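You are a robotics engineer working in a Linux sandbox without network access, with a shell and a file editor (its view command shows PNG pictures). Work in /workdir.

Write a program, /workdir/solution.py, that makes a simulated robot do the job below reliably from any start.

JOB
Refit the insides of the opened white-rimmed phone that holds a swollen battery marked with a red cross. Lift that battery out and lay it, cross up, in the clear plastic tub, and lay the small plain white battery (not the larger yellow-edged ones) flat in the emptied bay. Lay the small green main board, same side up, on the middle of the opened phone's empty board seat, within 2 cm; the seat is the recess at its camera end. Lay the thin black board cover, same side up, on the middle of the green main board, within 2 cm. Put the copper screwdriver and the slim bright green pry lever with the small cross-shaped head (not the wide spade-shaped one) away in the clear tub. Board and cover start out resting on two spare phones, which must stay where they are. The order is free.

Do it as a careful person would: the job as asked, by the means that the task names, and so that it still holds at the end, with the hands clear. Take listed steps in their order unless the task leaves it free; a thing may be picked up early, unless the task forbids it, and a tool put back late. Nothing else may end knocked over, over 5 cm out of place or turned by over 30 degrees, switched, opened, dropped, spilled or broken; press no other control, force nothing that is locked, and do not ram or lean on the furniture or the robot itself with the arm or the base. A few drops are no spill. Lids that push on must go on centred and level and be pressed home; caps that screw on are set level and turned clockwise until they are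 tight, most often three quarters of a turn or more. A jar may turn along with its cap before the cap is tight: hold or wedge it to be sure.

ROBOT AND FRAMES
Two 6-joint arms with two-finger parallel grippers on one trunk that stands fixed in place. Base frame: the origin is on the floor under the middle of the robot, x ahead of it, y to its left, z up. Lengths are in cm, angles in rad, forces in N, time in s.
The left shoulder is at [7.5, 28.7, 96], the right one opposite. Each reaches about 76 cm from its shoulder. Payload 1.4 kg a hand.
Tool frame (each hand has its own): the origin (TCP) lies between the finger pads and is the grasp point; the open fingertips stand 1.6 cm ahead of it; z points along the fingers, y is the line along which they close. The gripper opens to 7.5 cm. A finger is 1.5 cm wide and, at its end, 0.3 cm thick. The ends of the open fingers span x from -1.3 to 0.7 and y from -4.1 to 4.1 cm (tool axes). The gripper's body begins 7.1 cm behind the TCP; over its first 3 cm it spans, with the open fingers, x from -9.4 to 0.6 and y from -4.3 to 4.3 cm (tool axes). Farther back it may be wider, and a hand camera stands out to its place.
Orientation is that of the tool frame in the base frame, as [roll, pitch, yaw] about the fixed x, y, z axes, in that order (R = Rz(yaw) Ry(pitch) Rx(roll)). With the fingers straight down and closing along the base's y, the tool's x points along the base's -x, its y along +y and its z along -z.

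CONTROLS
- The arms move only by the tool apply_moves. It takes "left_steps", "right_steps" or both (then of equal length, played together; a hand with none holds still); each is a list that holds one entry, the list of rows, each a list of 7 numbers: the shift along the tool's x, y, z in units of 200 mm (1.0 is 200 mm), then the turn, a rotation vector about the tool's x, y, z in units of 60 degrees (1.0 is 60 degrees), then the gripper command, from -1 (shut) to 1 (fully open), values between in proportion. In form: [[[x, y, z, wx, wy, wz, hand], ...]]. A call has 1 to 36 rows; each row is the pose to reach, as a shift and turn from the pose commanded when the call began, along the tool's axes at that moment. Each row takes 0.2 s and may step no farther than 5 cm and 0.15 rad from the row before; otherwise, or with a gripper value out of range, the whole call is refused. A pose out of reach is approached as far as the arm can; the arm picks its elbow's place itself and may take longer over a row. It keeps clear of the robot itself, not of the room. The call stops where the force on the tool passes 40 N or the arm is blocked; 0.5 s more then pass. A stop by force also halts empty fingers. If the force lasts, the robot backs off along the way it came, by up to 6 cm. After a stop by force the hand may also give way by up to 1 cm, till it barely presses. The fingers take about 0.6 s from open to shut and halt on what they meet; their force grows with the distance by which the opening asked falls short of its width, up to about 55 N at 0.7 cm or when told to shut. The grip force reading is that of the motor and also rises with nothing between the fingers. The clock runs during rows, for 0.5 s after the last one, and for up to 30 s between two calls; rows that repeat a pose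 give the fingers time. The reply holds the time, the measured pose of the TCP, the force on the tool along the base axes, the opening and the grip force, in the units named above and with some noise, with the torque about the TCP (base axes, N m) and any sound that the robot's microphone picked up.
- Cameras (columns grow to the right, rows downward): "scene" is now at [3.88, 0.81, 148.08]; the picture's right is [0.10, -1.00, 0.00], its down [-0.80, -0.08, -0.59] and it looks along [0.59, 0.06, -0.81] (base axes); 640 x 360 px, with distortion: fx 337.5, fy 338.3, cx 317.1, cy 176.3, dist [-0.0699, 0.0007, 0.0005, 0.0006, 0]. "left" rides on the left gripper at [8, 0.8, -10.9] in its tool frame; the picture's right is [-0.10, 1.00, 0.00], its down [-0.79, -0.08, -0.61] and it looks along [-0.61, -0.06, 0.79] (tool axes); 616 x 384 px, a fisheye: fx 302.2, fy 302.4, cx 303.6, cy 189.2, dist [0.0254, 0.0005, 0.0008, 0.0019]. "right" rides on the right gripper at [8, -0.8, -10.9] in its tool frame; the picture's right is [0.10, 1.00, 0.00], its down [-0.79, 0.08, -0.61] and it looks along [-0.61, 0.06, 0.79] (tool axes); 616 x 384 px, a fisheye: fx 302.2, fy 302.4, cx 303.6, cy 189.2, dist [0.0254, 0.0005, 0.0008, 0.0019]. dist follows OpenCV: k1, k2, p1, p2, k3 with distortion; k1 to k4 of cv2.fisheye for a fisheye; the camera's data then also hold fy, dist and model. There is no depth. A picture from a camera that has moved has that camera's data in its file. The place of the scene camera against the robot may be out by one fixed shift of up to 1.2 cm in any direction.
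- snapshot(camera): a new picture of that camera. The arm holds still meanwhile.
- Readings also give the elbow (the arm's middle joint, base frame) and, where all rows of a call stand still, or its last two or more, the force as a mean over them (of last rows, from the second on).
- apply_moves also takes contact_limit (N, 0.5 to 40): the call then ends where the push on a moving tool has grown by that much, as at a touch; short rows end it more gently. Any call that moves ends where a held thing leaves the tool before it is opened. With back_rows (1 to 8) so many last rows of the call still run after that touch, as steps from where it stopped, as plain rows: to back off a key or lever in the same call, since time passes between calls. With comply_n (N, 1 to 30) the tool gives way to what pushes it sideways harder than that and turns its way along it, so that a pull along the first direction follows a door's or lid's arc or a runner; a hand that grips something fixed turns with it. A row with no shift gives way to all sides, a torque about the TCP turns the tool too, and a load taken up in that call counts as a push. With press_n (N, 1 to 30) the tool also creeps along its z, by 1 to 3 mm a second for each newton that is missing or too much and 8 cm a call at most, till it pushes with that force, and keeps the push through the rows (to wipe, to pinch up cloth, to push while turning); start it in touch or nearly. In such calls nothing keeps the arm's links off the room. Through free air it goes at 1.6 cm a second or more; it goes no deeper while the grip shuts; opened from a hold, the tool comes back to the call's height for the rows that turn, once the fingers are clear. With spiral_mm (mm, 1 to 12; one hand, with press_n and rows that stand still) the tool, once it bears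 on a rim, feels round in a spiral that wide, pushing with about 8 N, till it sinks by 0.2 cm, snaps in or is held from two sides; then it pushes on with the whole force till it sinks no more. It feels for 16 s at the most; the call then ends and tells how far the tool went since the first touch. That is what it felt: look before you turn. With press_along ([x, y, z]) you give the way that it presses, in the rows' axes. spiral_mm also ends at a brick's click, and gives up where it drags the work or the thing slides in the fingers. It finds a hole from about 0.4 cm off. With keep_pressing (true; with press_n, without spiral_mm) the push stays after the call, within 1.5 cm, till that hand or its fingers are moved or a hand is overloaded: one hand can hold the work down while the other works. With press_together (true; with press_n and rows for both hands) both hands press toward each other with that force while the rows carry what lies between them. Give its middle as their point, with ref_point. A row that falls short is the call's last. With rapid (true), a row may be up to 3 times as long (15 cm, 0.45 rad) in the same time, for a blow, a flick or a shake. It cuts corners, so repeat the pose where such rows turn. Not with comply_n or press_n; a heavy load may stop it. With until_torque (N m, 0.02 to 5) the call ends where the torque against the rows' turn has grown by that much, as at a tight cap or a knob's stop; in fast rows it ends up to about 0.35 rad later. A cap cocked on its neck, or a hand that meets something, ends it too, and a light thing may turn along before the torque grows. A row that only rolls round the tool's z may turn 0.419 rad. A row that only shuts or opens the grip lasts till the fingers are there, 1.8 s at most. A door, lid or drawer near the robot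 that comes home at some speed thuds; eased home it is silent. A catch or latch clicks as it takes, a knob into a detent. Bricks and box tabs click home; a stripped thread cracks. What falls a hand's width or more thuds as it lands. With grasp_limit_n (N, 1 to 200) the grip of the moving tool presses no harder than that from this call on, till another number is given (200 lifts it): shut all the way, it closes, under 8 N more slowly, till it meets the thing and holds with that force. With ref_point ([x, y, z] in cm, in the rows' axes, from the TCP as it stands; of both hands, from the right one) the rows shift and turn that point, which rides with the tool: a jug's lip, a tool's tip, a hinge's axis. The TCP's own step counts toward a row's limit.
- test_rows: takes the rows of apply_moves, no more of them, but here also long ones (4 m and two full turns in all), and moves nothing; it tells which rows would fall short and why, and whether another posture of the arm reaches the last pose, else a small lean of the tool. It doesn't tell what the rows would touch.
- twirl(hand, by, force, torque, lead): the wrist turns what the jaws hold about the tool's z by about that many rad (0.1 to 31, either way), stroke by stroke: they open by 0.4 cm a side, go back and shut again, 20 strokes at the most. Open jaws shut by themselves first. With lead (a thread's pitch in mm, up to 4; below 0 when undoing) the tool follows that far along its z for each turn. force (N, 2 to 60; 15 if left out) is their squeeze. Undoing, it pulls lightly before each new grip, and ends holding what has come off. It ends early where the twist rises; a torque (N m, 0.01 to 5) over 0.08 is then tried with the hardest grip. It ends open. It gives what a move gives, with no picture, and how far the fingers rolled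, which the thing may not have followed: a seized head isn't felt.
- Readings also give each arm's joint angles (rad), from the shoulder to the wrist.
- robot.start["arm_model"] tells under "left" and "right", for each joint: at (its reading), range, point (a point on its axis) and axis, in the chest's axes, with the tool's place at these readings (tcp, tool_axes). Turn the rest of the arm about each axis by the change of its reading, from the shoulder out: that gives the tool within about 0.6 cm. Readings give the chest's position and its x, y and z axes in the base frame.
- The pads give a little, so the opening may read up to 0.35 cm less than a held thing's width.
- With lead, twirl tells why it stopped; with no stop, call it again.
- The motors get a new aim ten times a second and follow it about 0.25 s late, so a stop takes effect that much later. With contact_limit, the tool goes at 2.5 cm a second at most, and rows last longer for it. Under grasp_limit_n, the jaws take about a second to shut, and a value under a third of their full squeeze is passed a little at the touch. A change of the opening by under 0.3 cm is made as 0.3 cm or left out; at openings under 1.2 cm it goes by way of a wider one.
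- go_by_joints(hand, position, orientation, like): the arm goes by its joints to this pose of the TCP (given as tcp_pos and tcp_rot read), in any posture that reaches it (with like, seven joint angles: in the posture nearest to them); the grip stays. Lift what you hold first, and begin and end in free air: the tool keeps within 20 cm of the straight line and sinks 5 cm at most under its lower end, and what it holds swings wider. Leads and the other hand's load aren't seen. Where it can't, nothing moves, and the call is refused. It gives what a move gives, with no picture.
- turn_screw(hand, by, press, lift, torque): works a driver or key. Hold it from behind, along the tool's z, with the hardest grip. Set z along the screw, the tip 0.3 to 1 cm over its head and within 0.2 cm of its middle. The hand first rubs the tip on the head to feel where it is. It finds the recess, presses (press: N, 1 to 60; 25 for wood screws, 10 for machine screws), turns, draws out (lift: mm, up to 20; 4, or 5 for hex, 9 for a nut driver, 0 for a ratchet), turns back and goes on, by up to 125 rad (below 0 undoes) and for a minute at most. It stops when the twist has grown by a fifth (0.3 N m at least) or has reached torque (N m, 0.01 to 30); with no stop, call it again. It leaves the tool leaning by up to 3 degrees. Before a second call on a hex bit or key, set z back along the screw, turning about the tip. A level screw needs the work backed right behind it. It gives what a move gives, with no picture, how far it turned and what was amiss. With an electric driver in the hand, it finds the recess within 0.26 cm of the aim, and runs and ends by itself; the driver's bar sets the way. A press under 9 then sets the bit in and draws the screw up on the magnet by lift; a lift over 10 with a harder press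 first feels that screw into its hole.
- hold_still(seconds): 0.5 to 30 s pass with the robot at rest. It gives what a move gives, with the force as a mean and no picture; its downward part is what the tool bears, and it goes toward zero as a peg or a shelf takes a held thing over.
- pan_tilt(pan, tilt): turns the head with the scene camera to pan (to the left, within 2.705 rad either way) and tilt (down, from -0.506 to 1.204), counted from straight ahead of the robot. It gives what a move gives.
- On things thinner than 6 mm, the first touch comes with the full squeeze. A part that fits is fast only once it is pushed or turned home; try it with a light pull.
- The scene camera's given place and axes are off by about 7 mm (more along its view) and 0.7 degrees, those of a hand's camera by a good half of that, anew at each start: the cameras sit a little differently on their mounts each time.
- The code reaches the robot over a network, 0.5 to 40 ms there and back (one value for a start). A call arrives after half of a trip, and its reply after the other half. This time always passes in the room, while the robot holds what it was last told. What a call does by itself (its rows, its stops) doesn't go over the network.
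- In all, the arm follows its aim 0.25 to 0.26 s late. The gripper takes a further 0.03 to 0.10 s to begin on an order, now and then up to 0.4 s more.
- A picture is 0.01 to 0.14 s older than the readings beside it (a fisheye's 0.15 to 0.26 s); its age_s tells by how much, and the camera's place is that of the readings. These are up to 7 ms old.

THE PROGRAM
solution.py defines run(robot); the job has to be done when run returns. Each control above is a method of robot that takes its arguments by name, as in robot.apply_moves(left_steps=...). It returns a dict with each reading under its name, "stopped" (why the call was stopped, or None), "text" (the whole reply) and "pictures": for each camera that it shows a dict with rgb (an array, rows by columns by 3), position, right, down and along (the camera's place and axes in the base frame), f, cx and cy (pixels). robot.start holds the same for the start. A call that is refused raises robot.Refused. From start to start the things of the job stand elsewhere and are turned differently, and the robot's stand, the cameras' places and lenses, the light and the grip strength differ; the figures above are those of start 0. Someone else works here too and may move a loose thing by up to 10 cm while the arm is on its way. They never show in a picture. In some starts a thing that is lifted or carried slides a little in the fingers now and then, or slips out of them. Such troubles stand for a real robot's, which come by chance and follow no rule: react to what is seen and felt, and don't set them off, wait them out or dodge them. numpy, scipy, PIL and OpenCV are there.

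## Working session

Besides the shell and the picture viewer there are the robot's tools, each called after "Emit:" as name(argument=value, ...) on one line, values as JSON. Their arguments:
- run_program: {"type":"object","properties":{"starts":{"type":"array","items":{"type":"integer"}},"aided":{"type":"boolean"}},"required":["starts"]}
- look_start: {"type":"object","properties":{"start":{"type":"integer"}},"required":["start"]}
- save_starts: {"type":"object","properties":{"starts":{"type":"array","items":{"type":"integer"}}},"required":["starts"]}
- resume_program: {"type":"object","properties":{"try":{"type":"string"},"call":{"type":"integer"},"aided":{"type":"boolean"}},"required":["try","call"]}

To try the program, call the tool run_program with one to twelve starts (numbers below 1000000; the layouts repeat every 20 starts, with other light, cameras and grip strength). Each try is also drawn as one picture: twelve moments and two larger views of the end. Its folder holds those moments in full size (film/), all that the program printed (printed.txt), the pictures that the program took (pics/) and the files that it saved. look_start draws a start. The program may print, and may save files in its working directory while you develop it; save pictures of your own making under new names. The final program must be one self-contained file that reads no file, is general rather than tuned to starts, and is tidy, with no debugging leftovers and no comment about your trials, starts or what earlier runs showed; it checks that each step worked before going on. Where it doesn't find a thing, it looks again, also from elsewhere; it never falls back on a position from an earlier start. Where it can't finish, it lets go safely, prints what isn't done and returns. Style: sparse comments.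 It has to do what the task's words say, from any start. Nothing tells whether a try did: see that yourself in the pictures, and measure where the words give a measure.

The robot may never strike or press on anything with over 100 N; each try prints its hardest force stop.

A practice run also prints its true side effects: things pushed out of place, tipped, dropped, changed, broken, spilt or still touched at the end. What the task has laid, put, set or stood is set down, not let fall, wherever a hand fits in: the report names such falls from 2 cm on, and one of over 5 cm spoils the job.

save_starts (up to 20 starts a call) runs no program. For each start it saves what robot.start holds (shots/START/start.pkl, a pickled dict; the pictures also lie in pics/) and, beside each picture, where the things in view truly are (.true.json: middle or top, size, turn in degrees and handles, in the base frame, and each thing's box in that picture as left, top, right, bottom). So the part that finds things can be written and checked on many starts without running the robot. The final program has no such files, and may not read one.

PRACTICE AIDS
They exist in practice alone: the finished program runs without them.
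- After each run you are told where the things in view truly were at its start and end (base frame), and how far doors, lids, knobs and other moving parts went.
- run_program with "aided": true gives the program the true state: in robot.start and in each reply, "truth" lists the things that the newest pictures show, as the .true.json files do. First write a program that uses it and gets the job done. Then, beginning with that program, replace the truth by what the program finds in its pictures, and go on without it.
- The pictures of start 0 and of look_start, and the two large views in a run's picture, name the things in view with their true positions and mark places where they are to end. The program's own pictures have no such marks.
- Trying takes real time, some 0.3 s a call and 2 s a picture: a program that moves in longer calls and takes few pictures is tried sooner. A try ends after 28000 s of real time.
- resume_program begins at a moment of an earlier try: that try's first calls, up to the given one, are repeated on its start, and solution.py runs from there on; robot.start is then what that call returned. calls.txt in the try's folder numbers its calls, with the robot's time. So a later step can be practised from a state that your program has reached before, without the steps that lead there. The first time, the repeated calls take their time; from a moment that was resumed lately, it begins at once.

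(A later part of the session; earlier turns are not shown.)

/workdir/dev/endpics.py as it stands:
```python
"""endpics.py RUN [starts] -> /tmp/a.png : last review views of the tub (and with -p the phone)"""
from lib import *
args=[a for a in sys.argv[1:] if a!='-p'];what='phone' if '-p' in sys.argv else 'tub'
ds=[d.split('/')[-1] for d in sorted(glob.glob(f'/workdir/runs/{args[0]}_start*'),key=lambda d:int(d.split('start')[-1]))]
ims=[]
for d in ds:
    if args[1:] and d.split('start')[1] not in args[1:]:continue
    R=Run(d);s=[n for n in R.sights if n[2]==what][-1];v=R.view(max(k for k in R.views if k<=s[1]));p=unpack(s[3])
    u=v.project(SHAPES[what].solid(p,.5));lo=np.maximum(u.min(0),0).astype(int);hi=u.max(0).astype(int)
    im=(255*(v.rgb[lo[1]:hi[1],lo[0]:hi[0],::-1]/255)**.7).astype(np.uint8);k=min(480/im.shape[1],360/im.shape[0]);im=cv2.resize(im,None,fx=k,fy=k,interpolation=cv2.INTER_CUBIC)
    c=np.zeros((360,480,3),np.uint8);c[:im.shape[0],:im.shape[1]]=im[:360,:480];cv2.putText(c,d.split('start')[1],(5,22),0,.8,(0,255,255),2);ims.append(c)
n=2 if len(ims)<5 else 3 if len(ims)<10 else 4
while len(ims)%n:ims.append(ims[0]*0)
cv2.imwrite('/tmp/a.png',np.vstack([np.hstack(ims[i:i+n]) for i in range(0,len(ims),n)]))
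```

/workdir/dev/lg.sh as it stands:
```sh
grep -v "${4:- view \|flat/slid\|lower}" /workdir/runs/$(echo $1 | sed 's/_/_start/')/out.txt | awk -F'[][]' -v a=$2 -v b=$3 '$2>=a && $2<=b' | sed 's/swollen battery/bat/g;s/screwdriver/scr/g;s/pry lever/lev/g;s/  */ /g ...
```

Emit:
run_program(starts=[129,109,169,180,93,94,95,96,97,98,99,101])

```text
start 129: the program ran to its end; ended at 504 s after 307 calls; force stops 0; side effects: none; picture: runs/027_start129/film.png
truly, at the start (base frame, cm): screwdriver middle [40.6, 0.0, 76.5], turned -92.0 degrees; parts tub middle [53.0, -6.0, 78.0], turned -90.0 degrees; pry lever middle [38.0, -4.0, 76.2], turned 0.0 degrees; swollen battery middle [44.4, 9.9, 76.8], turned -90.0 degrees; parts tub top [53.0, -6.0, 76.4], turned -90.0 degrees; spare battery middle [39.5, -18.9, 76.2], turned -129.0 degrees; battery bay top [44.1, 9.9, 76.4], turned -90.0 degrees; main board middle [55.1, 25.3, 77.1], turned 146.0 degrees; board cover seat top [50.4, 10.0, 76.5], turned -90.0 degrees; board cover middle [41.0, 24.0, 77.1], turned -90.0 degrees; phone middle [41.0, 24.0, 76.5], turned 0.0 degrees; swivel cap middle [34.7, 0.0, 77.0], turned to 0.0 degrees (shut 0.0, open 360.0); speaker module middle [39.7, 10.0, 76.6], turned -90.0 degrees; opened phone middle [46.0, 10.0, 76.4], turned -90.0 degrees; small phone middle [55.0, 23.0, 76.5], turned 0.0 degrees; small phone frame middle [52.1, -6.2, 76.7], turned -2.0 degrees
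truly, at the end (base frame, cm): screwdriver middle [49.2, -5.4, 77.4], turned -1.0 degrees; parts tub middle [53.1, -6.0, 78.0], turned -90.0 degrees; pry lever middle [57.2, -5.9, 77.9], turned 179.0 degrees; swollen battery middle [53.1, -5.4, 78.1], turned -1.0 degrees; parts tub top [53.1, -6.0, 76.4], turned -90.0 degrees; spare battery middle [44.9, 9.9, 76.6], turned -89.0 degrees; battery bay top [44.7, 9.9, 76.4], turned -89.0 degrees; board cover seat top [51.0, 10.1, 76.5], turned -89.0 degrees; board cover middle [50.9, 9.9, 76.8], turned -90.0 degrees; phone middle [41.1, 24.0, 76.5], turned 1.0 degrees; speaker module middle [40.3, 9.9, 76.6], turned -89.0 degrees
truly, parts that move: swivel cap turns from 0 (shut) to 360 (open) degrees: 0 at the start, 0 to 0.2 on the way, 0.2 at the end; wallet flap turns from 178 (shut) to 0 (open) degrees: 0 at the start, 0 to 0 on the way, 0 at the end; power key slides from 0 (shut) to 1 (open) mm: -0 at the start, -0 to -0 on the way, -0 at the end
swollen battery: the right arm stopped short: stopped in row 4 (right hand): the held thing left the tool; the commanded pose is now the measured one
swollen battery: the left arm stopped short: stopped in row 5 (left hand): the held thing left the tool; the commanded pose is now the measured one
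main board: the left arm stopped short: stopped in row 8 (left hand): the held thing left the tool; the commanded pose is now the measured one
main board: the left arm stopped short: stopped in row 8 (left hand): the held thing left the tool; the commanded pose is now the measured one
board cover: the left arm stopped short: stopped in row 7 (left hand): the held thing left the tool; the commanded pose is now the measured one
All six things have been laid in their places.

start 109: the program ran to its end; ended at 333 s after 225 calls; force stops 0; side effects: none; picture: runs/027_start109/film.png
truly, at the start (base frame, cm): screwdriver middle [40.6, 0.0, 76.5], turned -92.0 degrees; parts tub middle [53.0, -6.0, 78.0], turned -90.0 degrees; pry lever middle [38.0, -4.0, 76.2], turned 0.0 degrees; swollen battery middle [44.4, 9.9, 76.8], turned -90.0 degrees; parts tub top [53.0, -6.0, 76.4], turned -90.0 degrees; spare battery middle [39.5, -18.9, 76.2], turned -129.0 degrees; battery bay top [44.1, 9.9, 76.4], turned -90.0 degrees; main board middle [55.1, 25.3, 77.1], turned 146.0 degrees; board cover seat top [50.4, 10.0, 76.5], turned -90.0 degrees; board cover middle [41.0, 24.0, 77.1], turned -90.0 degrees; swivel cap middle [34.7, 0.0, 77.0], turned to 0.0 degrees (shut 0.0, open 360.0); speaker module middle [39.7, 10.0, 76.6], turned -90.0 degrees; phone middle [41.0, 24.0, 76.5], turned 0.0 degrees; opened phone middle [46.0, 10.0, 76.4], turned -90.0 degrees; small phone middle [55.0, 23.0, 76.5], turned 0.0 degrees; small phone frame middle [52.1, -6.2, 76.7], turned -2.0 degrees
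truly, at the end (base frame, cm): screwdriver middle [48.9, -5.7, 77.4], turned 1.0 degrees; parts tub middle [53.0, -6.0, 78.0], turned -90.0 degrees; swollen battery middle [53.6, -3.5, 78.1], turned -91.0 degrees; parts tub top [53.0, -6.0, 76.4], turned -90.0 degrees; spare battery middle [44.6, 9.6, 76.6], turned -90.0 degrees; battery bay top [44.3, 9.6, 76.4], turned -90.0 degrees; board cover seat top [50.6, 9.7, 76.5], turned -90.0 degrees; board cover middle [50.8, 9.7, 76.7], turned -90.0 degrees; phone middle [41.0, 24.0, 76.5], turned 0.0 degrees; speaker module middle [39.9, 9.7, 76.6], turned -90.0 degrees; small phone middle [55.1, 23.1, 76.5], turned 0.0 degrees
truly, parts that move: swivel cap turns from 0 (shut) to 360 (open) degrees: 0 at the start, -0.3 to 0 on the way, -0.3 at the end; tweezer leg turns from 0 (shut) to 3 (open) degrees: -0 at the start, -0 to -0 on the way, -0 at the end; power key slides from 0 (shut) to 1 (open) mm: -0 at the start, -0 to -0 on the way, -0 at the end
All six things have been laid in their places.

start 169: the program ran to its end; ended at 423 s after 281 calls; force stops 0; side effects: none; picture: runs/027_start169/film.png
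truly, at the start (base frame, cm): screwdriver middle [40.6, 0.0, 76.5], turned -92.0 degrees; parts tub middle [53.0, -6.0, 78.0], turned -90.0 degrees; pry lever middle [38.0, -4.0, 76.2], turned 0.0 degrees; swollen battery middle [44.4, 9.9, 76.8], turned -90.0 degrees; parts tub top [53.0, -6.0, 76.4], turned -90.0 degrees; spare battery middle [39.5, -18.9, 76.2], turned -129.0 degrees; battery bay top [44.1, 9.9, 76.4], turned -90.0 degrees; main board middle [55.1, 25.3, 77.1], turned 146.0 degrees; board cover seat top [50.4, 10.0, 76.5], turned -90.0 degrees; board cover middle [41.0, 24.0, 77.1], turned -90.0 degrees; speaker module middle [39.7, 10.0, 76.6], turned -90.0 degrees; phone middle [41.0, 24.0, 76.5], turned 0.0 degrees; swivel cap middle [34.7, 0.0, 77.0], turned to 0.0 degrees (shut 0.0, open 360.0); opened phone middle [46.0, 10.0, 76.4], turned -90.0 degrees; small phone middle [55.0, 23.0, 76.5], turned 0.0 degrees; small phone frame middle [52.1, -6.2, 76.7], turned -2.0 degrees
truly, at the end (base frame, cm): screwdriver middle [49.0, -5.9, 77.4], turned 0.0 degrees; parts tub middle [53.0, -6.0, 78.0], turned -90.0 degrees; swollen battery middle [52.6, -5.5, 78.1], turned 1.0 degrees; parts tub top [53.0, -6.0, 76.4], turned -90.0 degrees; spare battery middle [44.5, 10.1, 76.6], turned -89.0 degrees; battery bay top [44.2, 10.1, 76.4], turned -89.0 degrees; main board middle [50.5, 10.3, 76.4], turned 91.0 degrees; board cover seat top [50.5, 10.4, 76.5], turned -89.0 degrees; board cover middle [50.7, 10.4, 76.7], turned -88.0 degrees; phone middle [41.0, 24.0, 76.5], turned 0.0 degrees; speaker module middle [39.8, 10.1, 76.6], turned -89.0 degrees
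truly, parts that move: swivel cap turns from 0 (shut) to 360 (open) degrees: 0 at the start, -0.2 to 0 on the way, -0.2 at the end; wallet flap turns from 178 (shut) to 0 (open) degrees: 0 at the start, 0 to 0 on the way, 0 at the end; tweezer leg turns from 0 (shut) to 3 (open) degrees: -0 at the start, -0 to -0 on the way, -0 at the end; power key slides from 0 (shut) to 1 (open) mm: -0 at the start, -0 to -0 on the way, -0 at the end
white battery: the right arm stopped short: stopped in row 2 (right hand): the held thing left the tool; the commanded pose is now the measured one
white battery: the right arm stopped short: stopped in row 11 (right hand): the held thing left the tool; the commanded pose is now the measured one
All six things have been laid in their places.

start 180: the program ran to its end; ended at 351 s after 213 calls; force stops 0; side effects: none; picture: runs/027_start180/film.png
truly, at the start (base frame, cm): screwdriver middle [50.6, -10.0, 76.5], turned -92.0 degrees; parts tub middle [63.7, -17.9, 78.0], turned 90.0 degrees; pry lever middle [48.0, -14.0, 76.2], turned 0.0 degrees; swollen battery middle [54.3, -0.1, 76.8], turned -90.0 degrees; parts tub top [63.7, -17.9, 76.4], turned 90.0 degrees; spare battery middle [52.4, -31.5, 76.2], turned 4.0 degrees; battery bay top [54.1, -0.1, 76.4], turned -90.0 degrees; main board middle [65.7, 10.5, 77.1], turned -153.0 degrees; board cover seat top [60.4, 0.0, 76.5], turned -90.0 degrees; board cover middle [51.0, 14.0, 77.1], turned -90.0 degrees; phone middle [51.0, 14.0, 76.5], turned 0.0 degrees; speaker module middle [49.7, 0.0, 76.6], turned -90.0 degrees; opened phone middle [56.0, 0.0, 76.4], turned -90.0 degrees; small phone frame middle [63.1, -17.6, 77.4], turned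 -177.0 degrees; small phone middle [65.0, 13.0, 76.5], turned 0.0 degrees; small phone frame middle [64.6, -17.7, 76.7], turned 178.0 degrees
truly, at the end (base frame, cm): screwdriver middle [59.2, -18.6, 76.8], turned 0.0 degrees; parts tub middle [63.7, -17.9, 78.0], turned 90.0 degrees; pry lever middle [59.3, -17.3, 77.5], turned 4.0 degrees; swollen battery middle [64.2, -17.7, 78.1], turned -90.0 degrees; parts tub top [63.7, -17.9, 76.4], turned 90.0 degrees; spare battery middle [54.6, 0.0, 76.6], turned -89.0 degrees; battery bay top [54.3, 0.0, 76.4], turned -89.0 degrees; main board middle [60.4, 0.3, 76.7], turned -180.0 degrees; board cover seat top [60.6, 0.2, 76.5], turned -89.0 degrees; board cover middle [61.0, 0.2, 76.9], turned -89.0 degrees
truly, parts that move: swivel cap turns from 0 (shut) to 360 (open) degrees: 0 at the start, -9.3 to 0 on the way, -9.3 at the end; power key slides from 0 (shut) to 1 (open) mm: -0 at the start, -0 to -0 on the way, -0 at the end
All six things have been laid in their places.

start 93: the program ran to its end; ended at 288 s after 184 calls; force stops 0; side effects: none; picture: runs/027_start93/film.png
truly, at the start (base frame, cm): screwdriver middle [35.6, -20.0, 76.5], turned -92.0 degrees; parts tub middle [48.0, -26.0, 78.0], turned -90.0 degrees; pry lever middle [33.0, -24.0, 76.2], turned 0.0 degrees; swollen battery middle [39.3, -10.1, 76.8], turned -90.0 degrees; parts tub top [48.0, -26.0, 76.4], turned -90.0 degrees; spare battery middle [33.6, -36.9, 76.2], turned -160.0 degrees; battery bay top [39.1, -10.1, 76.4], turned -90.0 degrees; main board middle [50.7, -0.1, 77.1], turned -155.0 degrees; board cover seat top [45.4, -10.0, 76.5], turned -90.0 degrees; board cover middle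 [36.0, 4.0, 77.1], turned -90.0 degrees; phone middle [36.0, 4.0, 76.5], turned 0.0 degrees; speaker module middle [34.7, -10.0, 76.6], turned -90.0 degrees; swivel cap middle [29.7, -20.0, 77.0], turned to 0.0 degrees (shut 0.0, open 360.0); opened phone middle [41.0, -10.0, 76.4], turned -90.0 degrees; small phone frame middle [47.1, -26.2, 76.7], turned -2.0 degrees; small phone frame middle [48.6, -26.3, 77.4], turned 3.0 degrees
truly, at the end (base frame, cm): screwdriver middle [52.3, -25.4, 76.8], turned 3.0 degrees; parts tub middle [48.0, -26.0, 78.0], turned -90.0 degrees; pry lever middle [44.2, -26.0, 77.4], turned 180.0 degrees; swollen battery middle [48.4, -25.8, 78.1], turned 0.0 degrees; parts tub top [48.0, -26.0, 76.4], turned -90.0 degrees; spare battery middle [39.3, -10.0, 76.6], turned -90.0 degrees; battery bay top [39.1, -9.9, 76.4], turned -90.0 degrees; main board middle [45.6, -9.9, 76.4], turned -90.0 degrees; board cover seat top [45.4, -9.7, 76.5], turned -90.0 degrees; board cover middle [45.7, -9.7, 76.7], turned -90.0 degrees; small phone frame middle [47.2, -26.3, 76.7], turned -2.0 degrees; small phone frame middle [48.6, -26.4, 77.4], turned 3.0 degrees; tiny screw middle [34.5, -12.8, 76.6], turned -90.0 degrees; screw dish middle [56.5, -52.5, 76.7], turned -90.0 degrees; tiny screw middle [34.5, -9.9, 76.6], turned -90.0 degrees; speaker module middle [34.7, -9.7, 76.6], turned -90.0 degrees
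truly, parts that move: swivel cap turns from 0 (shut) to 360 (open) degrees: 0 at the start, -0.4 to 0 on the way, -0.4 at the end; power key slides from 0 (shut) to 1 (open) mm: -0 at the start, -0 to -0 on the way, -0 at the end
All six things have been laid in their places.

start 94: the program ran to its end; ended at 323 s after 192 calls; force stops 0; side effects: none; picture: runs/027_start94/film.png
truly, at the start (base frame, cm): screwdriver middle [45.6, -20.0, 76.5], turned -92.0 degrees; parts tub middle [58.0, -26.0, 78.0], turned -90.0 degrees; pry lever middle [43.0, -24.0, 76.2], turned 0.0 degrees; swollen battery middle [49.3, -10.1, 76.8], turned -90.0 degrees; parts tub top [58.0, -26.0, 76.4], turned -90.0 degrees; spare battery middle [49.8, -41.6, 76.2], turned -168.0 degrees; battery bay top [49.1, -10.1, 76.4], turned -90.0 degrees; main board middle [60.0, -0.4, 77.1], turned 63.0 degrees; board cover seat top [55.4, -10.0, 76.5], turned -90.0 degrees; board cover middle [46.0, 4.0, 77.1], turned -90.0 degrees; phone middle [46.0, 4.0, 76.5], turned 0.0 degrees; speaker module middle [44.7, -10.0, 76.6], turned -90.0 degrees; opened phone middle [51.0, -10.0, 76.4], turned -90.0 degrees; small phone frame middle [57.1, -26.2, 76.7], turned -2.0 degrees; small phone frame middle [58.6, -26.3, 77.4], turned 3.0 degrees; small phone middle [60.0, 3.0, 76.5], turned 0.0 degrees
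truly, at the end (base frame, cm): screwdriver middle [53.5, -25.3, 76.9], turned 1.0 degrees; parts tub middle [58.0, -26.0, 78.0], turned -90.0 degrees; pry lever middle [62.0, -26.1, 78.0], turned 4.0 degrees; swollen battery middle [57.7, -26.2, 78.1], turned -91.0 degrees; parts tub top [58.0, -26.0, 76.4], turned -90.0 degrees; spare battery middle [49.6, -10.1, 76.6], turned -90.0 degrees; battery bay top [49.3, -10.0, 76.4], turned -90.0 degrees; main board middle [55.8, -10.0, 76.8], turned 0.0 degrees; board cover seat top [55.6, -9.9, 76.5], turned -90.0 degrees; board cover middle [55.9, -9.9, 77.0], turned -90.0 degrees; swivel cap middle [53.4, -31.2, 77.1], turned to -0.2 degrees (shut 0.0, open 360.0)
truly, parts that move: swivel cap turns from 0 (shut) to 360 (open) degrees: 0 at the start, -0.2 to 0 on the way, -0.2 at the end
All six things have been laid in their places.

start 95: the program ran to its end; ended at 456 s after 271 calls; force stops 0; side effects: none; picture: runs/027_start95/film.png
truly, at the start (base frame, cm): screwdriver middle [45.6, -5.0, 76.5], turned -92.0 degrees; parts tub middle [58.0, -11.0, 78.0], turned -90.0 degrees; pry lever middle [43.0, -9.0, 76.2], turned 0.0 degrees; swollen battery middle [49.3, 4.9, 76.8], turned -90.0 degrees; parts tub top [58.0, -11.0, 76.4], turned -90.0 degrees; spare battery middle [41.7, -28.6, 76.2], turned 24.0 degrees; battery bay top [49.1, 4.9, 76.4], turned -90.0 degrees; main board middle [59.1, 21.8, 77.1], turned -81.0 degrees; board cover seat top [55.4, 5.0, 76.5], turned -90.0 degrees; board cover middle [46.0, 19.0, 77.1], turned -90.0 degrees; speaker module middle [44.7, 5.0, 76.6], turned -90.0 degrees; phone middle [46.0, 19.0, 76.5], turned 0.0 degrees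; opened phone middle [51.0, 5.0, 76.4], turned -90.0 degrees; small phone frame middle [57.1, -11.2, 76.7], turned -2.0 degrees; small phone frame middle [58.6, -11.3, 77.4], turned 3.0 degrees; small phone middle [60.0, 18.0, 76.5], turned 0.0 degrees
truly, at the end (base frame, cm): screwdriver middle [53.9, -11.8, 77.4], turned -179.0 degrees; parts tub middle [58.1, -11.0, 78.0], turned -90.0 degrees; pry lever middle [62.6, -10.5, 77.7], turned 177.0 degrees; swollen battery middle [59.0, -10.9, 78.1], turned -88.0 degrees; parts tub top [58.1, -11.0, 76.4], turned -90.0 degrees; spare battery middle [49.4, 5.2, 76.6], turned -90.0 degrees; battery bay top [49.2, 5.2, 76.4], turned -90.0 degrees; board cover seat top [55.5, 5.3, 76.5], turned -90.0 degrees; board cover middle [55.4, 5.4, 76.7], turned -89.0 degrees; phone middle [46.0, 19.0, 76.5], turned 0.0 degrees
truly, parts that move: swivel cap turns from 0 (shut) to 360 (open) degrees: 0 at the start, 0 to 0 on the way, 0 at the end; wallet flap turns from 178 (shut) to 0 (open) degrees: 0 at the start, 0 to 0 on the way, 0 at the end; temperature dial turns from 0 (shut) to 120 (open) degrees: 0 at the start, 0 to 0 on the way, 0 at the end; warming plate switch turns from -12 (shut) to 12 (open) degrees: -12 at the start, -12 to -12 on the way, -12 at the end; tweezer leg turns from 0 (shut) to 3 (open) degrees: -0 at the start, -0 to -0 on the way, -0 at the end; power key slides from 0 (shut) to 1 (open) mm: -0 at the start, -0 to -0 on the way, -0 at the end
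pry lever: no hand can take the pry lever to its place
pry lever: the pry lever is nowhere to be seen
Not done: pry lever

start 96: the program ran to its end; ended at 402 s after 252 calls; force stops 0; side effects: none; picture: runs/027_start96/film.png
truly, at the start (base frame, cm): screwdriver middle [40.6, -10.0, 76.5], turned -92.0 degrees; parts tub middle [51.0, -19.1, 78.0], turned 1.0 degrees; pry lever middle [38.0, -14.0, 76.2], turned 0.0 degrees; swollen battery middle [44.3, -0.1, 76.8], turned -90.0 degrees; parts tub top [51.0, -19.1, 76.4], turned 1.0 degrees; spare battery middle [47.1, -34.8, 76.2], turned 32.0 degrees; battery bay top [44.1, -0.1, 76.4], turned -90.0 degrees; main board middle [54.5, 12.1, 77.1], turned 110.0 degrees; board cover seat top [50.4, 0.0, 76.5], turned -90.0 degrees; board cover middle [41.0, 14.0, 77.1], turned -90.0 degrees; swivel cap middle [34.7, -10.0, 77.0], turned to 0.0 degrees (shut 0.0, open 360.0); speaker module middle [39.7, 0.0, 76.6], turned -90.0 degrees; phone middle [41.0, 14.0, 76.5], turned 0.0 degrees; opened phone middle [46.0, 0.0, 76.4], turned -90.0 degrees; small phone frame middle [51.3, -18.5, 77.4], turned 94.0 degrees; small phone frame middle [51.2, -20.0, 76.7], turned 89.0 degrees
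truly, at the end (base frame, cm): screwdriver middle [51.6, -23.1, 77.4], turned -89.0 degrees; parts tub middle [51.0, -19.1, 78.0], turned 1.0 degrees; pry lever middle [51.1, -15.1, 77.9], turned 92.0 degrees; swollen battery middle [51.3, -19.4, 78.1], turned -93.0 degrees; parts tub top [51.0, -19.1, 76.4], turned 1.0 degrees; spare battery middle [44.4, 0.1, 76.6], turned -90.0 degrees; battery bay top [44.1, 0.0, 76.4], turned -90.0 degrees; board cover seat top [50.4, 0.2, 76.5], turned -90.0 degrees; board cover middle [50.6, 0.2, 76.7], turned -90.0 degrees; swivel cap middle [45.6, -23.2, 77.4], turned to -0.0 degrees (shut 0.0, open 360.0); phone middle [41.0, 14.0, 76.5], turned 0.0 degrees; small phone frame middle [51.2, -20.1, 76.7], turned 89.0 degrees; small phone frame middle [51.2, -18.0, 77.4], turned 94.0 degrees
truly, parts that move: swivel cap turns from 0 (shut) to 360 (open) degrees: 0 at the start, 0 to 0 on the way, -0 at the end; temperature dial turns from 0 (shut) to 120 (open) degrees: 0 at the start, 0 to 0 on the way, 0 at the end; warming plate switch turns from -12 (shut) to 12 (open) degrees: -12 at the start, -12 to -12 on the way, -12 at the end; tweezer leg turns from 0 (shut) to 3 (open) degrees: -0 at the start, -0 to -0 on the way, -0 at the end; power key slides from 0 (shut) to 1 (open) mm: -0 at the start, -0 to -0 on the way, -0 at the end
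swollen battery: the right arm stopped short: stopped in row 7 (right hand): the held thing left the tool; the commanded pose is now the measured one
All six things have been laid in their places.

start 97: the program ran to its end; ended at 559 s after 336 calls; force stops 0; side effects: none; picture: runs/027_start97/film.png
truly, at the start (base frame, cm): screwdriver middle [45.6, -10.0, 76.5], turned -92.0 degrees; parts tub middle [58.0, -16.0, 78.0], turned -90.0 degrees; pry lever middle [43.0, -14.0, 76.2], turned 0.0 degrees; swollen battery middle [49.3, -0.1, 76.8], turned -90.0 degrees; parts tub top [58.0, -16.0, 76.4], turned -90.0 degrees; spare battery middle [49.2, -33.7, 76.2], turned 57.0 degrees; battery bay top [49.1, -0.1, 76.4], turned -90.0 degrees; main board middle [60.0, 16.0, 77.1], turned -137.0 degrees; board cover seat top [55.4, 0.0, 76.5], turned -90.0 degrees; board cover middle [46.0, 14.0, 77.1], turned -90.0 degrees; swivel cap middle [39.7, -10.0, 77.0], turned to 0.0 degrees (shut 0.0, open 360.0); speaker module middle [44.7, 0.0, 76.6], turned -90.0 degrees; phone middle [46.0, 14.0, 76.5], turned 0.0 degrees; opened phone middle [51.0, 0.0, 76.4], turned -90.0 degrees; small phone frame middle [57.1, -16.2, 76.7], turned -2.0 degrees; small phone frame middle [58.6, -16.3, 77.4], turned 3.0 degrees
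truly, at the end (base frame, cm): screwdriver middle [53.7, -15.7, 77.4], turned 1.0 degrees; parts tub middle [58.3, -16.0, 78.0], turned -90.0 degrees; pry lever middle [62.3, -15.9, 77.9], turned 0.0 degrees; swollen battery middle [58.5, -16.2, 78.1], turned 91.0 degrees; parts tub top [58.3, -16.0, 76.4], turned -90.0 degrees; spare battery middle [49.3, 0.1, 76.6], turned -91.0 degrees; battery bay top [48.9, 0.0, 76.4], turned -90.0 degrees; main board middle [55.3, 0.0, 76.4], turned -90.0 degrees; board cover seat top [55.2, 0.1, 76.5], turned -90.0 degrees; board cover middle [55.5, 0.2, 76.7], turned -90.0 degrees; phone middle [46.0, 14.0, 76.5], turned 0.0 degrees
truly, parts that move: swivel cap turns from 0 (shut) to 360 (open) degrees: 0 at the start, -0.3 to 0 on the way, -0.3 at the end; temperature dial turns from 0 (shut) to 120 (open) degrees: 0 at the start, 0 to 0 on the way, 0 at the end; tweezer leg turns from 0 (shut) to 3 (open) degrees: -0 at the start, -0 to -0 on the way, -0 at the end; power key slides from 0 (shut) to 1 (open) mm: -0 at the start, -0 to -0 on the way, -0 at the end
swollen battery: the right arm stopped short: stopped in row 7 (right hand): the held thing left the tool; the commanded pose is now the measured one
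white battery: the right arm stopped short: stopped in row 36 (right hand): the held thing left the tool; the commanded pose is now the measured one
main board: the left arm stopped short: stopped in row 15 (left hand): the held thing left the tool; the commanded pose is now the measured one
All six things have been laid in their places.

start 98: the program ran to its end; ended at 388 s after 245 calls; force stops 0; side effects: none; picture: runs/027_start98/film.png
truly, at the start (base frame, cm): screwdriver middle [40.6, 0.0, 76.5], turned -92.0 degrees; parts tub middle [53.0, -6.0, 78.0], turned -90.0 degrees; pry lever middle [38.0, -4.0, 76.2], turned 0.0 degrees; swollen battery middle [44.4, 9.9, 76.8], turned -90.0 degrees; parts tub top [53.0, -6.0, 76.4], turned -90.0 degrees; spare battery middle [34.9, -17.1, 76.2], turned 98.0 degrees; battery bay top [44.1, 9.9, 76.4], turned -90.0 degrees; main board middle [56.1, 26.3, 77.1], turned 5.0 degrees; board cover seat top [50.4, 10.0, 76.5], turned -90.0 degrees; board cover middle [41.0, 24.0, 77.1], turned -90.0 degrees; swivel cap middle [34.7, 0.0, 77.0], turned to 0.0 degrees (shut 0.0, open 360.0); speaker module middle [39.7, 10.0, 76.6], turned -90.0 degrees; phone middle [41.0, 24.0, 76.5], turned 0.0 degrees; opened phone middle [46.0, 10.0, 76.4], turned -90.0 degrees; small phone frame middle [52.1, -6.2, 76.7], turned -2.0 degrees; small phone frame middle [53.6, -6.3, 77.4], turned 3.0 degrees
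truly, at the end (base frame, cm): screwdriver middle [48.5, -5.5, 76.9], turned 162.0 degrees; parts tub middle [53.0, -6.0, 78.0], turned -90.0 degrees; swollen battery middle [52.4, -5.6, 78.1], turned -1.0 degrees; parts tub top [53.0, -6.0, 76.4], turned -90.0 degrees; spare battery middle [44.4, 10.0, 76.6], turned -90.0 degrees; battery bay top [44.1, 9.9, 76.4], turned -90.0 degrees; board cover seat top [50.4, 10.0, 76.5], turned -90.0 degrees; board cover middle [50.4, 10.0, 76.7], turned -90.0 degrees; phone middle [41.0, 24.0, 76.5], turned 0.0 degrees
truly, parts that move: swivel cap turns from 0 (shut) to 360 (open) degrees: 0 at the start, 0 to 1.2 on the way, 1.2 at the end; wallet flap turns from 178 (shut) to 0 (open) degrees: 0 at the start, 0 to 0 on the way, 0 at the end; tweezer leg turns from 0 (shut) to 3 (open) degrees: -0 at the start, -0 to -0 on the way, -0 at the end; power key slides from 0 (shut) to 1 (open) mm: -0 at the start, -0 to -0 on the way, -0 at the end
main board: the left arm stopped short: stopped in row 16 (left hand): the held thing left the tool; the commanded pose is now the measured one
All six things have been laid in their places.

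start 99: the program ran to its end; ended at 295 s after 191 calls; force stops 0; side effects: none; picture: runs/027_start99/film.png
truly, at the start (base frame, cm): screwdriver middle [30.6, -15.0, 76.5], turned -92.0 degrees; parts tub middle [43.0, -21.0, 78.0], turned -90.0 degrees; pry lever middle [28.0, -19.0, 76.2], turned 0.0 degrees; swollen battery middle [34.3, -5.1, 76.8], turned -90.0 degrees; parts tub top [43.0, -21.0, 76.4], turned -90.0 degrees; spare battery middle [26.3, -32.9, 76.2], turned -55.0 degrees; battery bay top [34.1, -5.1, 76.4], turned -90.0 degrees; main board middle [45.6, 4.5, 77.1], turned -35.0 degrees; board cover seat top [40.4, -5.0, 76.5], turned -90.0 degrees; board cover middle [31.0, 9.0, 77.1], turned -90.0 degrees; speaker module middle [29.7, -5.0, 76.6], turned -90.0 degrees; phone middle [31.0, 9.0, 76.5], turned 0.0 degrees; opened phone middle [36.0, -5.0, 76.4], turned -90.0 degrees; swivel cap middle [24.7, -15.0, 77.0], turned to 0.0 degrees (shut 0.0, open 360.0); small phone frame middle [42.1, -21.2, 76.7], turned -2.0 degrees; small phone frame middle [43.6, -21.3, 77.4], turned 3.0 degrees
truly, at the end (base frame, cm): screwdriver middle [47.6, -20.4, 76.8], turned -180.0 degrees; parts tub middle [43.0, -21.0, 78.0], turned -90.0 degrees; pry lever middle [38.8, -20.7, 77.4], turned -175.0 degrees; swollen battery middle [42.9, -20.7, 78.1], turned -1.0 degrees; parts tub top [43.0, -21.0, 76.4], turned -90.0 degrees; spare battery middle [34.2, -5.1, 76.6], turned -90.0 degrees; battery bay top [34.0, -5.1, 76.4], turned -90.0 degrees; main board middle [40.3, -5.0, 76.4], turned -90.0 degrees; board cover seat top [40.3, -5.0, 76.5], turned -90.0 degrees; board cover middle [40.4, -5.0, 76.7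], turned -90.0 degrees; screw dish middle [51.5, -47.5, 76.7], turned -90.0 degrees; small phone frame middle [42.2, -21.2, 76.7], turned -2.0 degrees; small phone frame middle [43.5, -21.3, 77.4], turned 3.0 degrees; power key middle [34.1, 11.2, 76.5], slid to -0.0 (shut 0.0, open 0.1); phone middle [31.0, 9.2, 76.5], turned 0.0 degrees
truly, parts that move: swivel cap turns from 0 (shut) to 360 (open) degrees: 0 at the start, 0 to 7.6 on the way, 7.6 at the end; wallet flap turns from 178 (shut) to 0 (open) degrees: 0 at the start, 0 to 0 on the way, 0 at the end; tweezer leg turns from 0 (shut) to 3 (open) degrees: -0 at the start, -0 to -0 on the way, -0 at the end; power key slides from 0 (shut) to 1 (open) mm: -0 at the start, -0 to -0 on the way, -0 at the end
All six things have been laid in their places.

start 101: the program ran to its end; ended at 350 s after 221 calls; force stops 0; side effects: none; picture: runs/027_start101/film.png
truly, at the start (base frame, cm): screwdriver middle [35.6, -5.0, 76.5], turned -92.0 degrees; parts tub middle [47.3, -19.1, 78.0], turned -77.0 degrees; pry lever middle [33.0, -9.0, 76.2], turned 0.0 degrees; swollen battery middle [39.4, 4.9, 76.8], turned -90.0 degrees; parts tub top [47.3, -19.1, 76.4], turned -77.0 degrees; spare battery middle [32.3, -28.6, 76.2], turned 13.0 degrees; battery bay top [39.1, 4.9, 76.4], turned -90.0 degrees; main board middle [49.4, 15.1, 77.1], turned 63.0 degrees; board cover seat top [45.4, 5.0, 76.5], turned -90.0 degrees; board cover middle [36.0, 19.0, 77.1], turned -90.0 degrees; swivel cap middle [29.7, -5.0, 77.0], turned to 0.0 degrees (shut 0.0, open 360.0); speaker module middle [34.7, 5.0, 76.6], turned -90.0 degrees; phone middle [36.0, 19.0, 76.5], turned 0.0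 degrees; opened phone middle [41.0, 5.0, 76.4], turned -90.0 degrees; small phone frame middle [46.5, -19.5, 76.7], turned 11.0 degrees; small phone frame middle [48.0, -19.3, 77.4], turned 16.0 degrees
truly, at the end (base frame, cm): screwdriver middle [51.5, -17.5, 76.8], turned -167.0 degrees; parts tub middle [47.3, -19.1, 78.0], turned -77.0 degrees; pry lever middle [43.4, -19.9, 77.3], turned -166.0 degrees; swollen battery middle [47.4, -18.8, 78.1], turned 11.0 degrees; parts tub top [47.3, -19.1, 76.4], turned -77.0 degrees; spare battery middle [39.3, 4.8, 76.6], turned -90.0 degrees; battery bay top [39.0, 4.8, 76.4], turned -89.0 degrees; board cover seat top [45.3, 5.0, 76.5], turned -89.0 degrees; board cover middle [45.6, 5.1, 76.8], turned -89.0 degrees; power key middle [39.1, 21.0, 76.5], slid to -0.0 (shut 0.0, open 0.1); phone middle [36.0, 19.0, 76.5], turned 0.0 degrees; small phone frame middle [46.5, -19.5, 76.7], turned 11.0 degrees; screw dish middle [56.5, -37.5, 76.7], turned -90.0 degrees; small phone frame middle [48.0, -19.3, 77.4], turned 16.0 degrees; tiny screw middle [34.4, 7.9, 76.6], turned -89.0 degrees; small phone middle [50.3, 18.0, 76.5], turned 1.0 degrees
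truly, parts that move: swivel cap turns from 0 (shut) to 360 (open) degrees: 0 at the start, -3.7 to 0 on the way, -3.7 at the end; tweezer leg turns from 0 (shut) to 3 (open) degrees: -0 at the start, -0 to -0 on the way, -0 at the end; power key slides from 0 (shut) to 1 (open) mm: -0 at the start, -0 to -0 on the way, -0 at the end
swollen battery: the right arm stopped short: stopped in row 6 (right hand): the held thing left the tool; the commanded pose is now the measured one
All six things have been laid in their places.
```

```bash
cd /workdir/dev; grep -n "=====" ../runs/027_start95/out.txt; sh lg.sh 027_95 84 135 | head -70; grep -c SWUNG ../runs/027*/out.txt | tr '\n' ' '; python endpics.py 027 109 169 98 95 180 94
```

```text
14:[18] ===== swollen battery
59:[48] ===== screwdriver
94:[72] ===== pry lever
181:[156] ===== white battery
252:[213] ===== main board
287:[237] ===== board cover
[84] lifted 0.61
[85] see lev held 0.58 seen 0.43 [43.1 -8.69 77.36] yaw -89.14 tilt 0.26
[88] see lev held 0.56 seen 0.43 [ 62.32 -10.22 81.28] yaw 90.84 tilt 16.82
[88] see tub near 0.63 seen 0.56 [ 58.66 -10.45 76. ] yaw 90.45 tilt 0.0
[88] see tub wide 0.63 seen 0.56 [ 58.66 -10.45 76. ] yaw 90.45 tilt 0.0
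[90] see lev held 0.57 seen 0.43 [ 62.57 -10.34 79.55] yaw 89.63 tilt 17.42
[90] see tub near 0.52 seen 0.51 [ 58.71 -10.45 76. ] yaw 90.44 tilt 0.0
[90] hover [ 0.08 0.03 -0.4 -0.23 -0.2 0.78] 
[102] see lev held 0.66 seen 0.43 [ 62.98 -10.32 78. ] yaw 90.53 tilt 18.11
[102] see tub near 0.62 seen 0.47 [ 58.61 -10.41 76. ] yaw 90.42 tilt 0.0
[102] hover [ 0.06 -0.47 -0.16 -0.93 -0.2 -0.14] 
[110] see lev held 0.6 seen 0.43 [ 62.75 -10.38 78.06] yaw 90.73 tilt 17.72
[110] see tub near 0.66 seen 0.48 [ 58.56 -10.41 76. ] yaw 90.44 tilt 0.0
[110] hover [-0.01 -0.28 -0.21 -0.53 -0.01 -0.3 ] 
[115] see tub near 0.54 seen 0.66 [ 58.73 -10.42 76. ] yaw 90.4 tilt 0.0
[115] see lev near 0.32 seen 1.0 [63.31 -9.93 77.4 ] yaw 98.28 tilt 0.0
[115] TROUBLE lev no hand can take the lev to its place
[118] see lev near 0.16 seen 1.0 [ 63.11 -10.36 77.4 ] yaw 108.49 tilt 0.0
[118] see lev wide 0.14 seen 1.0 [ 63.44 -11.35 77.4 ] yaw 108.41 tilt 0.0
[123] see lev near 0.18 seen 1.0 [ 64.76 -10.5 76.1 ] yaw -70.08 tilt 0.0
[123] see lev wide 0.18 seen 1.0 [ 64.79 -10.56 76.1 ] yaw -70.15 tilt 0.0
[125] see lev near 0.1 seen 1.0 [66.2 5.18 76.1 ] yaw 98.32 tilt 0.0
[125] see lev wide 0.1 seen 1.0 [66.2 5.18 76.1 ] yaw 98.34 tilt 0.0
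[127] see lev near 0.08 seen 1.0 [73.36 -2.91 76.1 ] yaw -97.87 tilt 0.0
[127] see lev wide 0.08 seen 1.0 [73.36 -2.91 76.1 ] yaw -97.87 tilt 0.0
[129] see lev near 0.11 seen 1.0 [63.3 -9.77 77.4 ] yaw 99.04 tilt 0.0
[129] see lev wide 0.13 seen 1.0 [62.61 -8.63 77.4 ] yaw 106.18 tilt 0.0
[131] see lev near 0.0 seen 1.0 [ 42.68 -32.31 76.1 ] yaw 0.7 tilt 0.0
[131] see lev wide 0.0 seen 1.0 [ 42.68 -32.31 76.1 ] yaw 0.7 tilt 0.0
[133] see lev near 0.0 seen 1.0 [ 43.55 -15.98 76.1 ] yaw 4.86 tilt 0.0
[133] see lev wide 0.0 seen 1.0 [ 43.55 -15.98 76.1 ] yaw 4.86 tilt 0.0
[135] see lev near 0.0 seen 1.0 [42.57 -0.16 76.1 ] yaw -0.75 tilt 0.0
[135] see lev wide 0.0 seen 1.0 [42.57 -0.16 76.1 ] yaw -0.75 tilt 0.0
../runs/027_start101/out.txt:0 ../runs/027_start109/out.txt:0 ../runs/027_start129/out.txt:0 ../runs/027_start169/out.txt:0 ../runs/027_start180/out.txt:0 ../runs/027_start93/out.txt:0 ../runs/027_start94/out.txt:0 ../runs/027_start95/out.txt:0 ../runs/027_start96/out.txt:0 ../runs/027_start97/out.txt:0 ../runs/027_start98/out.txt:0 ../runs/027_start99/out.txt:0 
```

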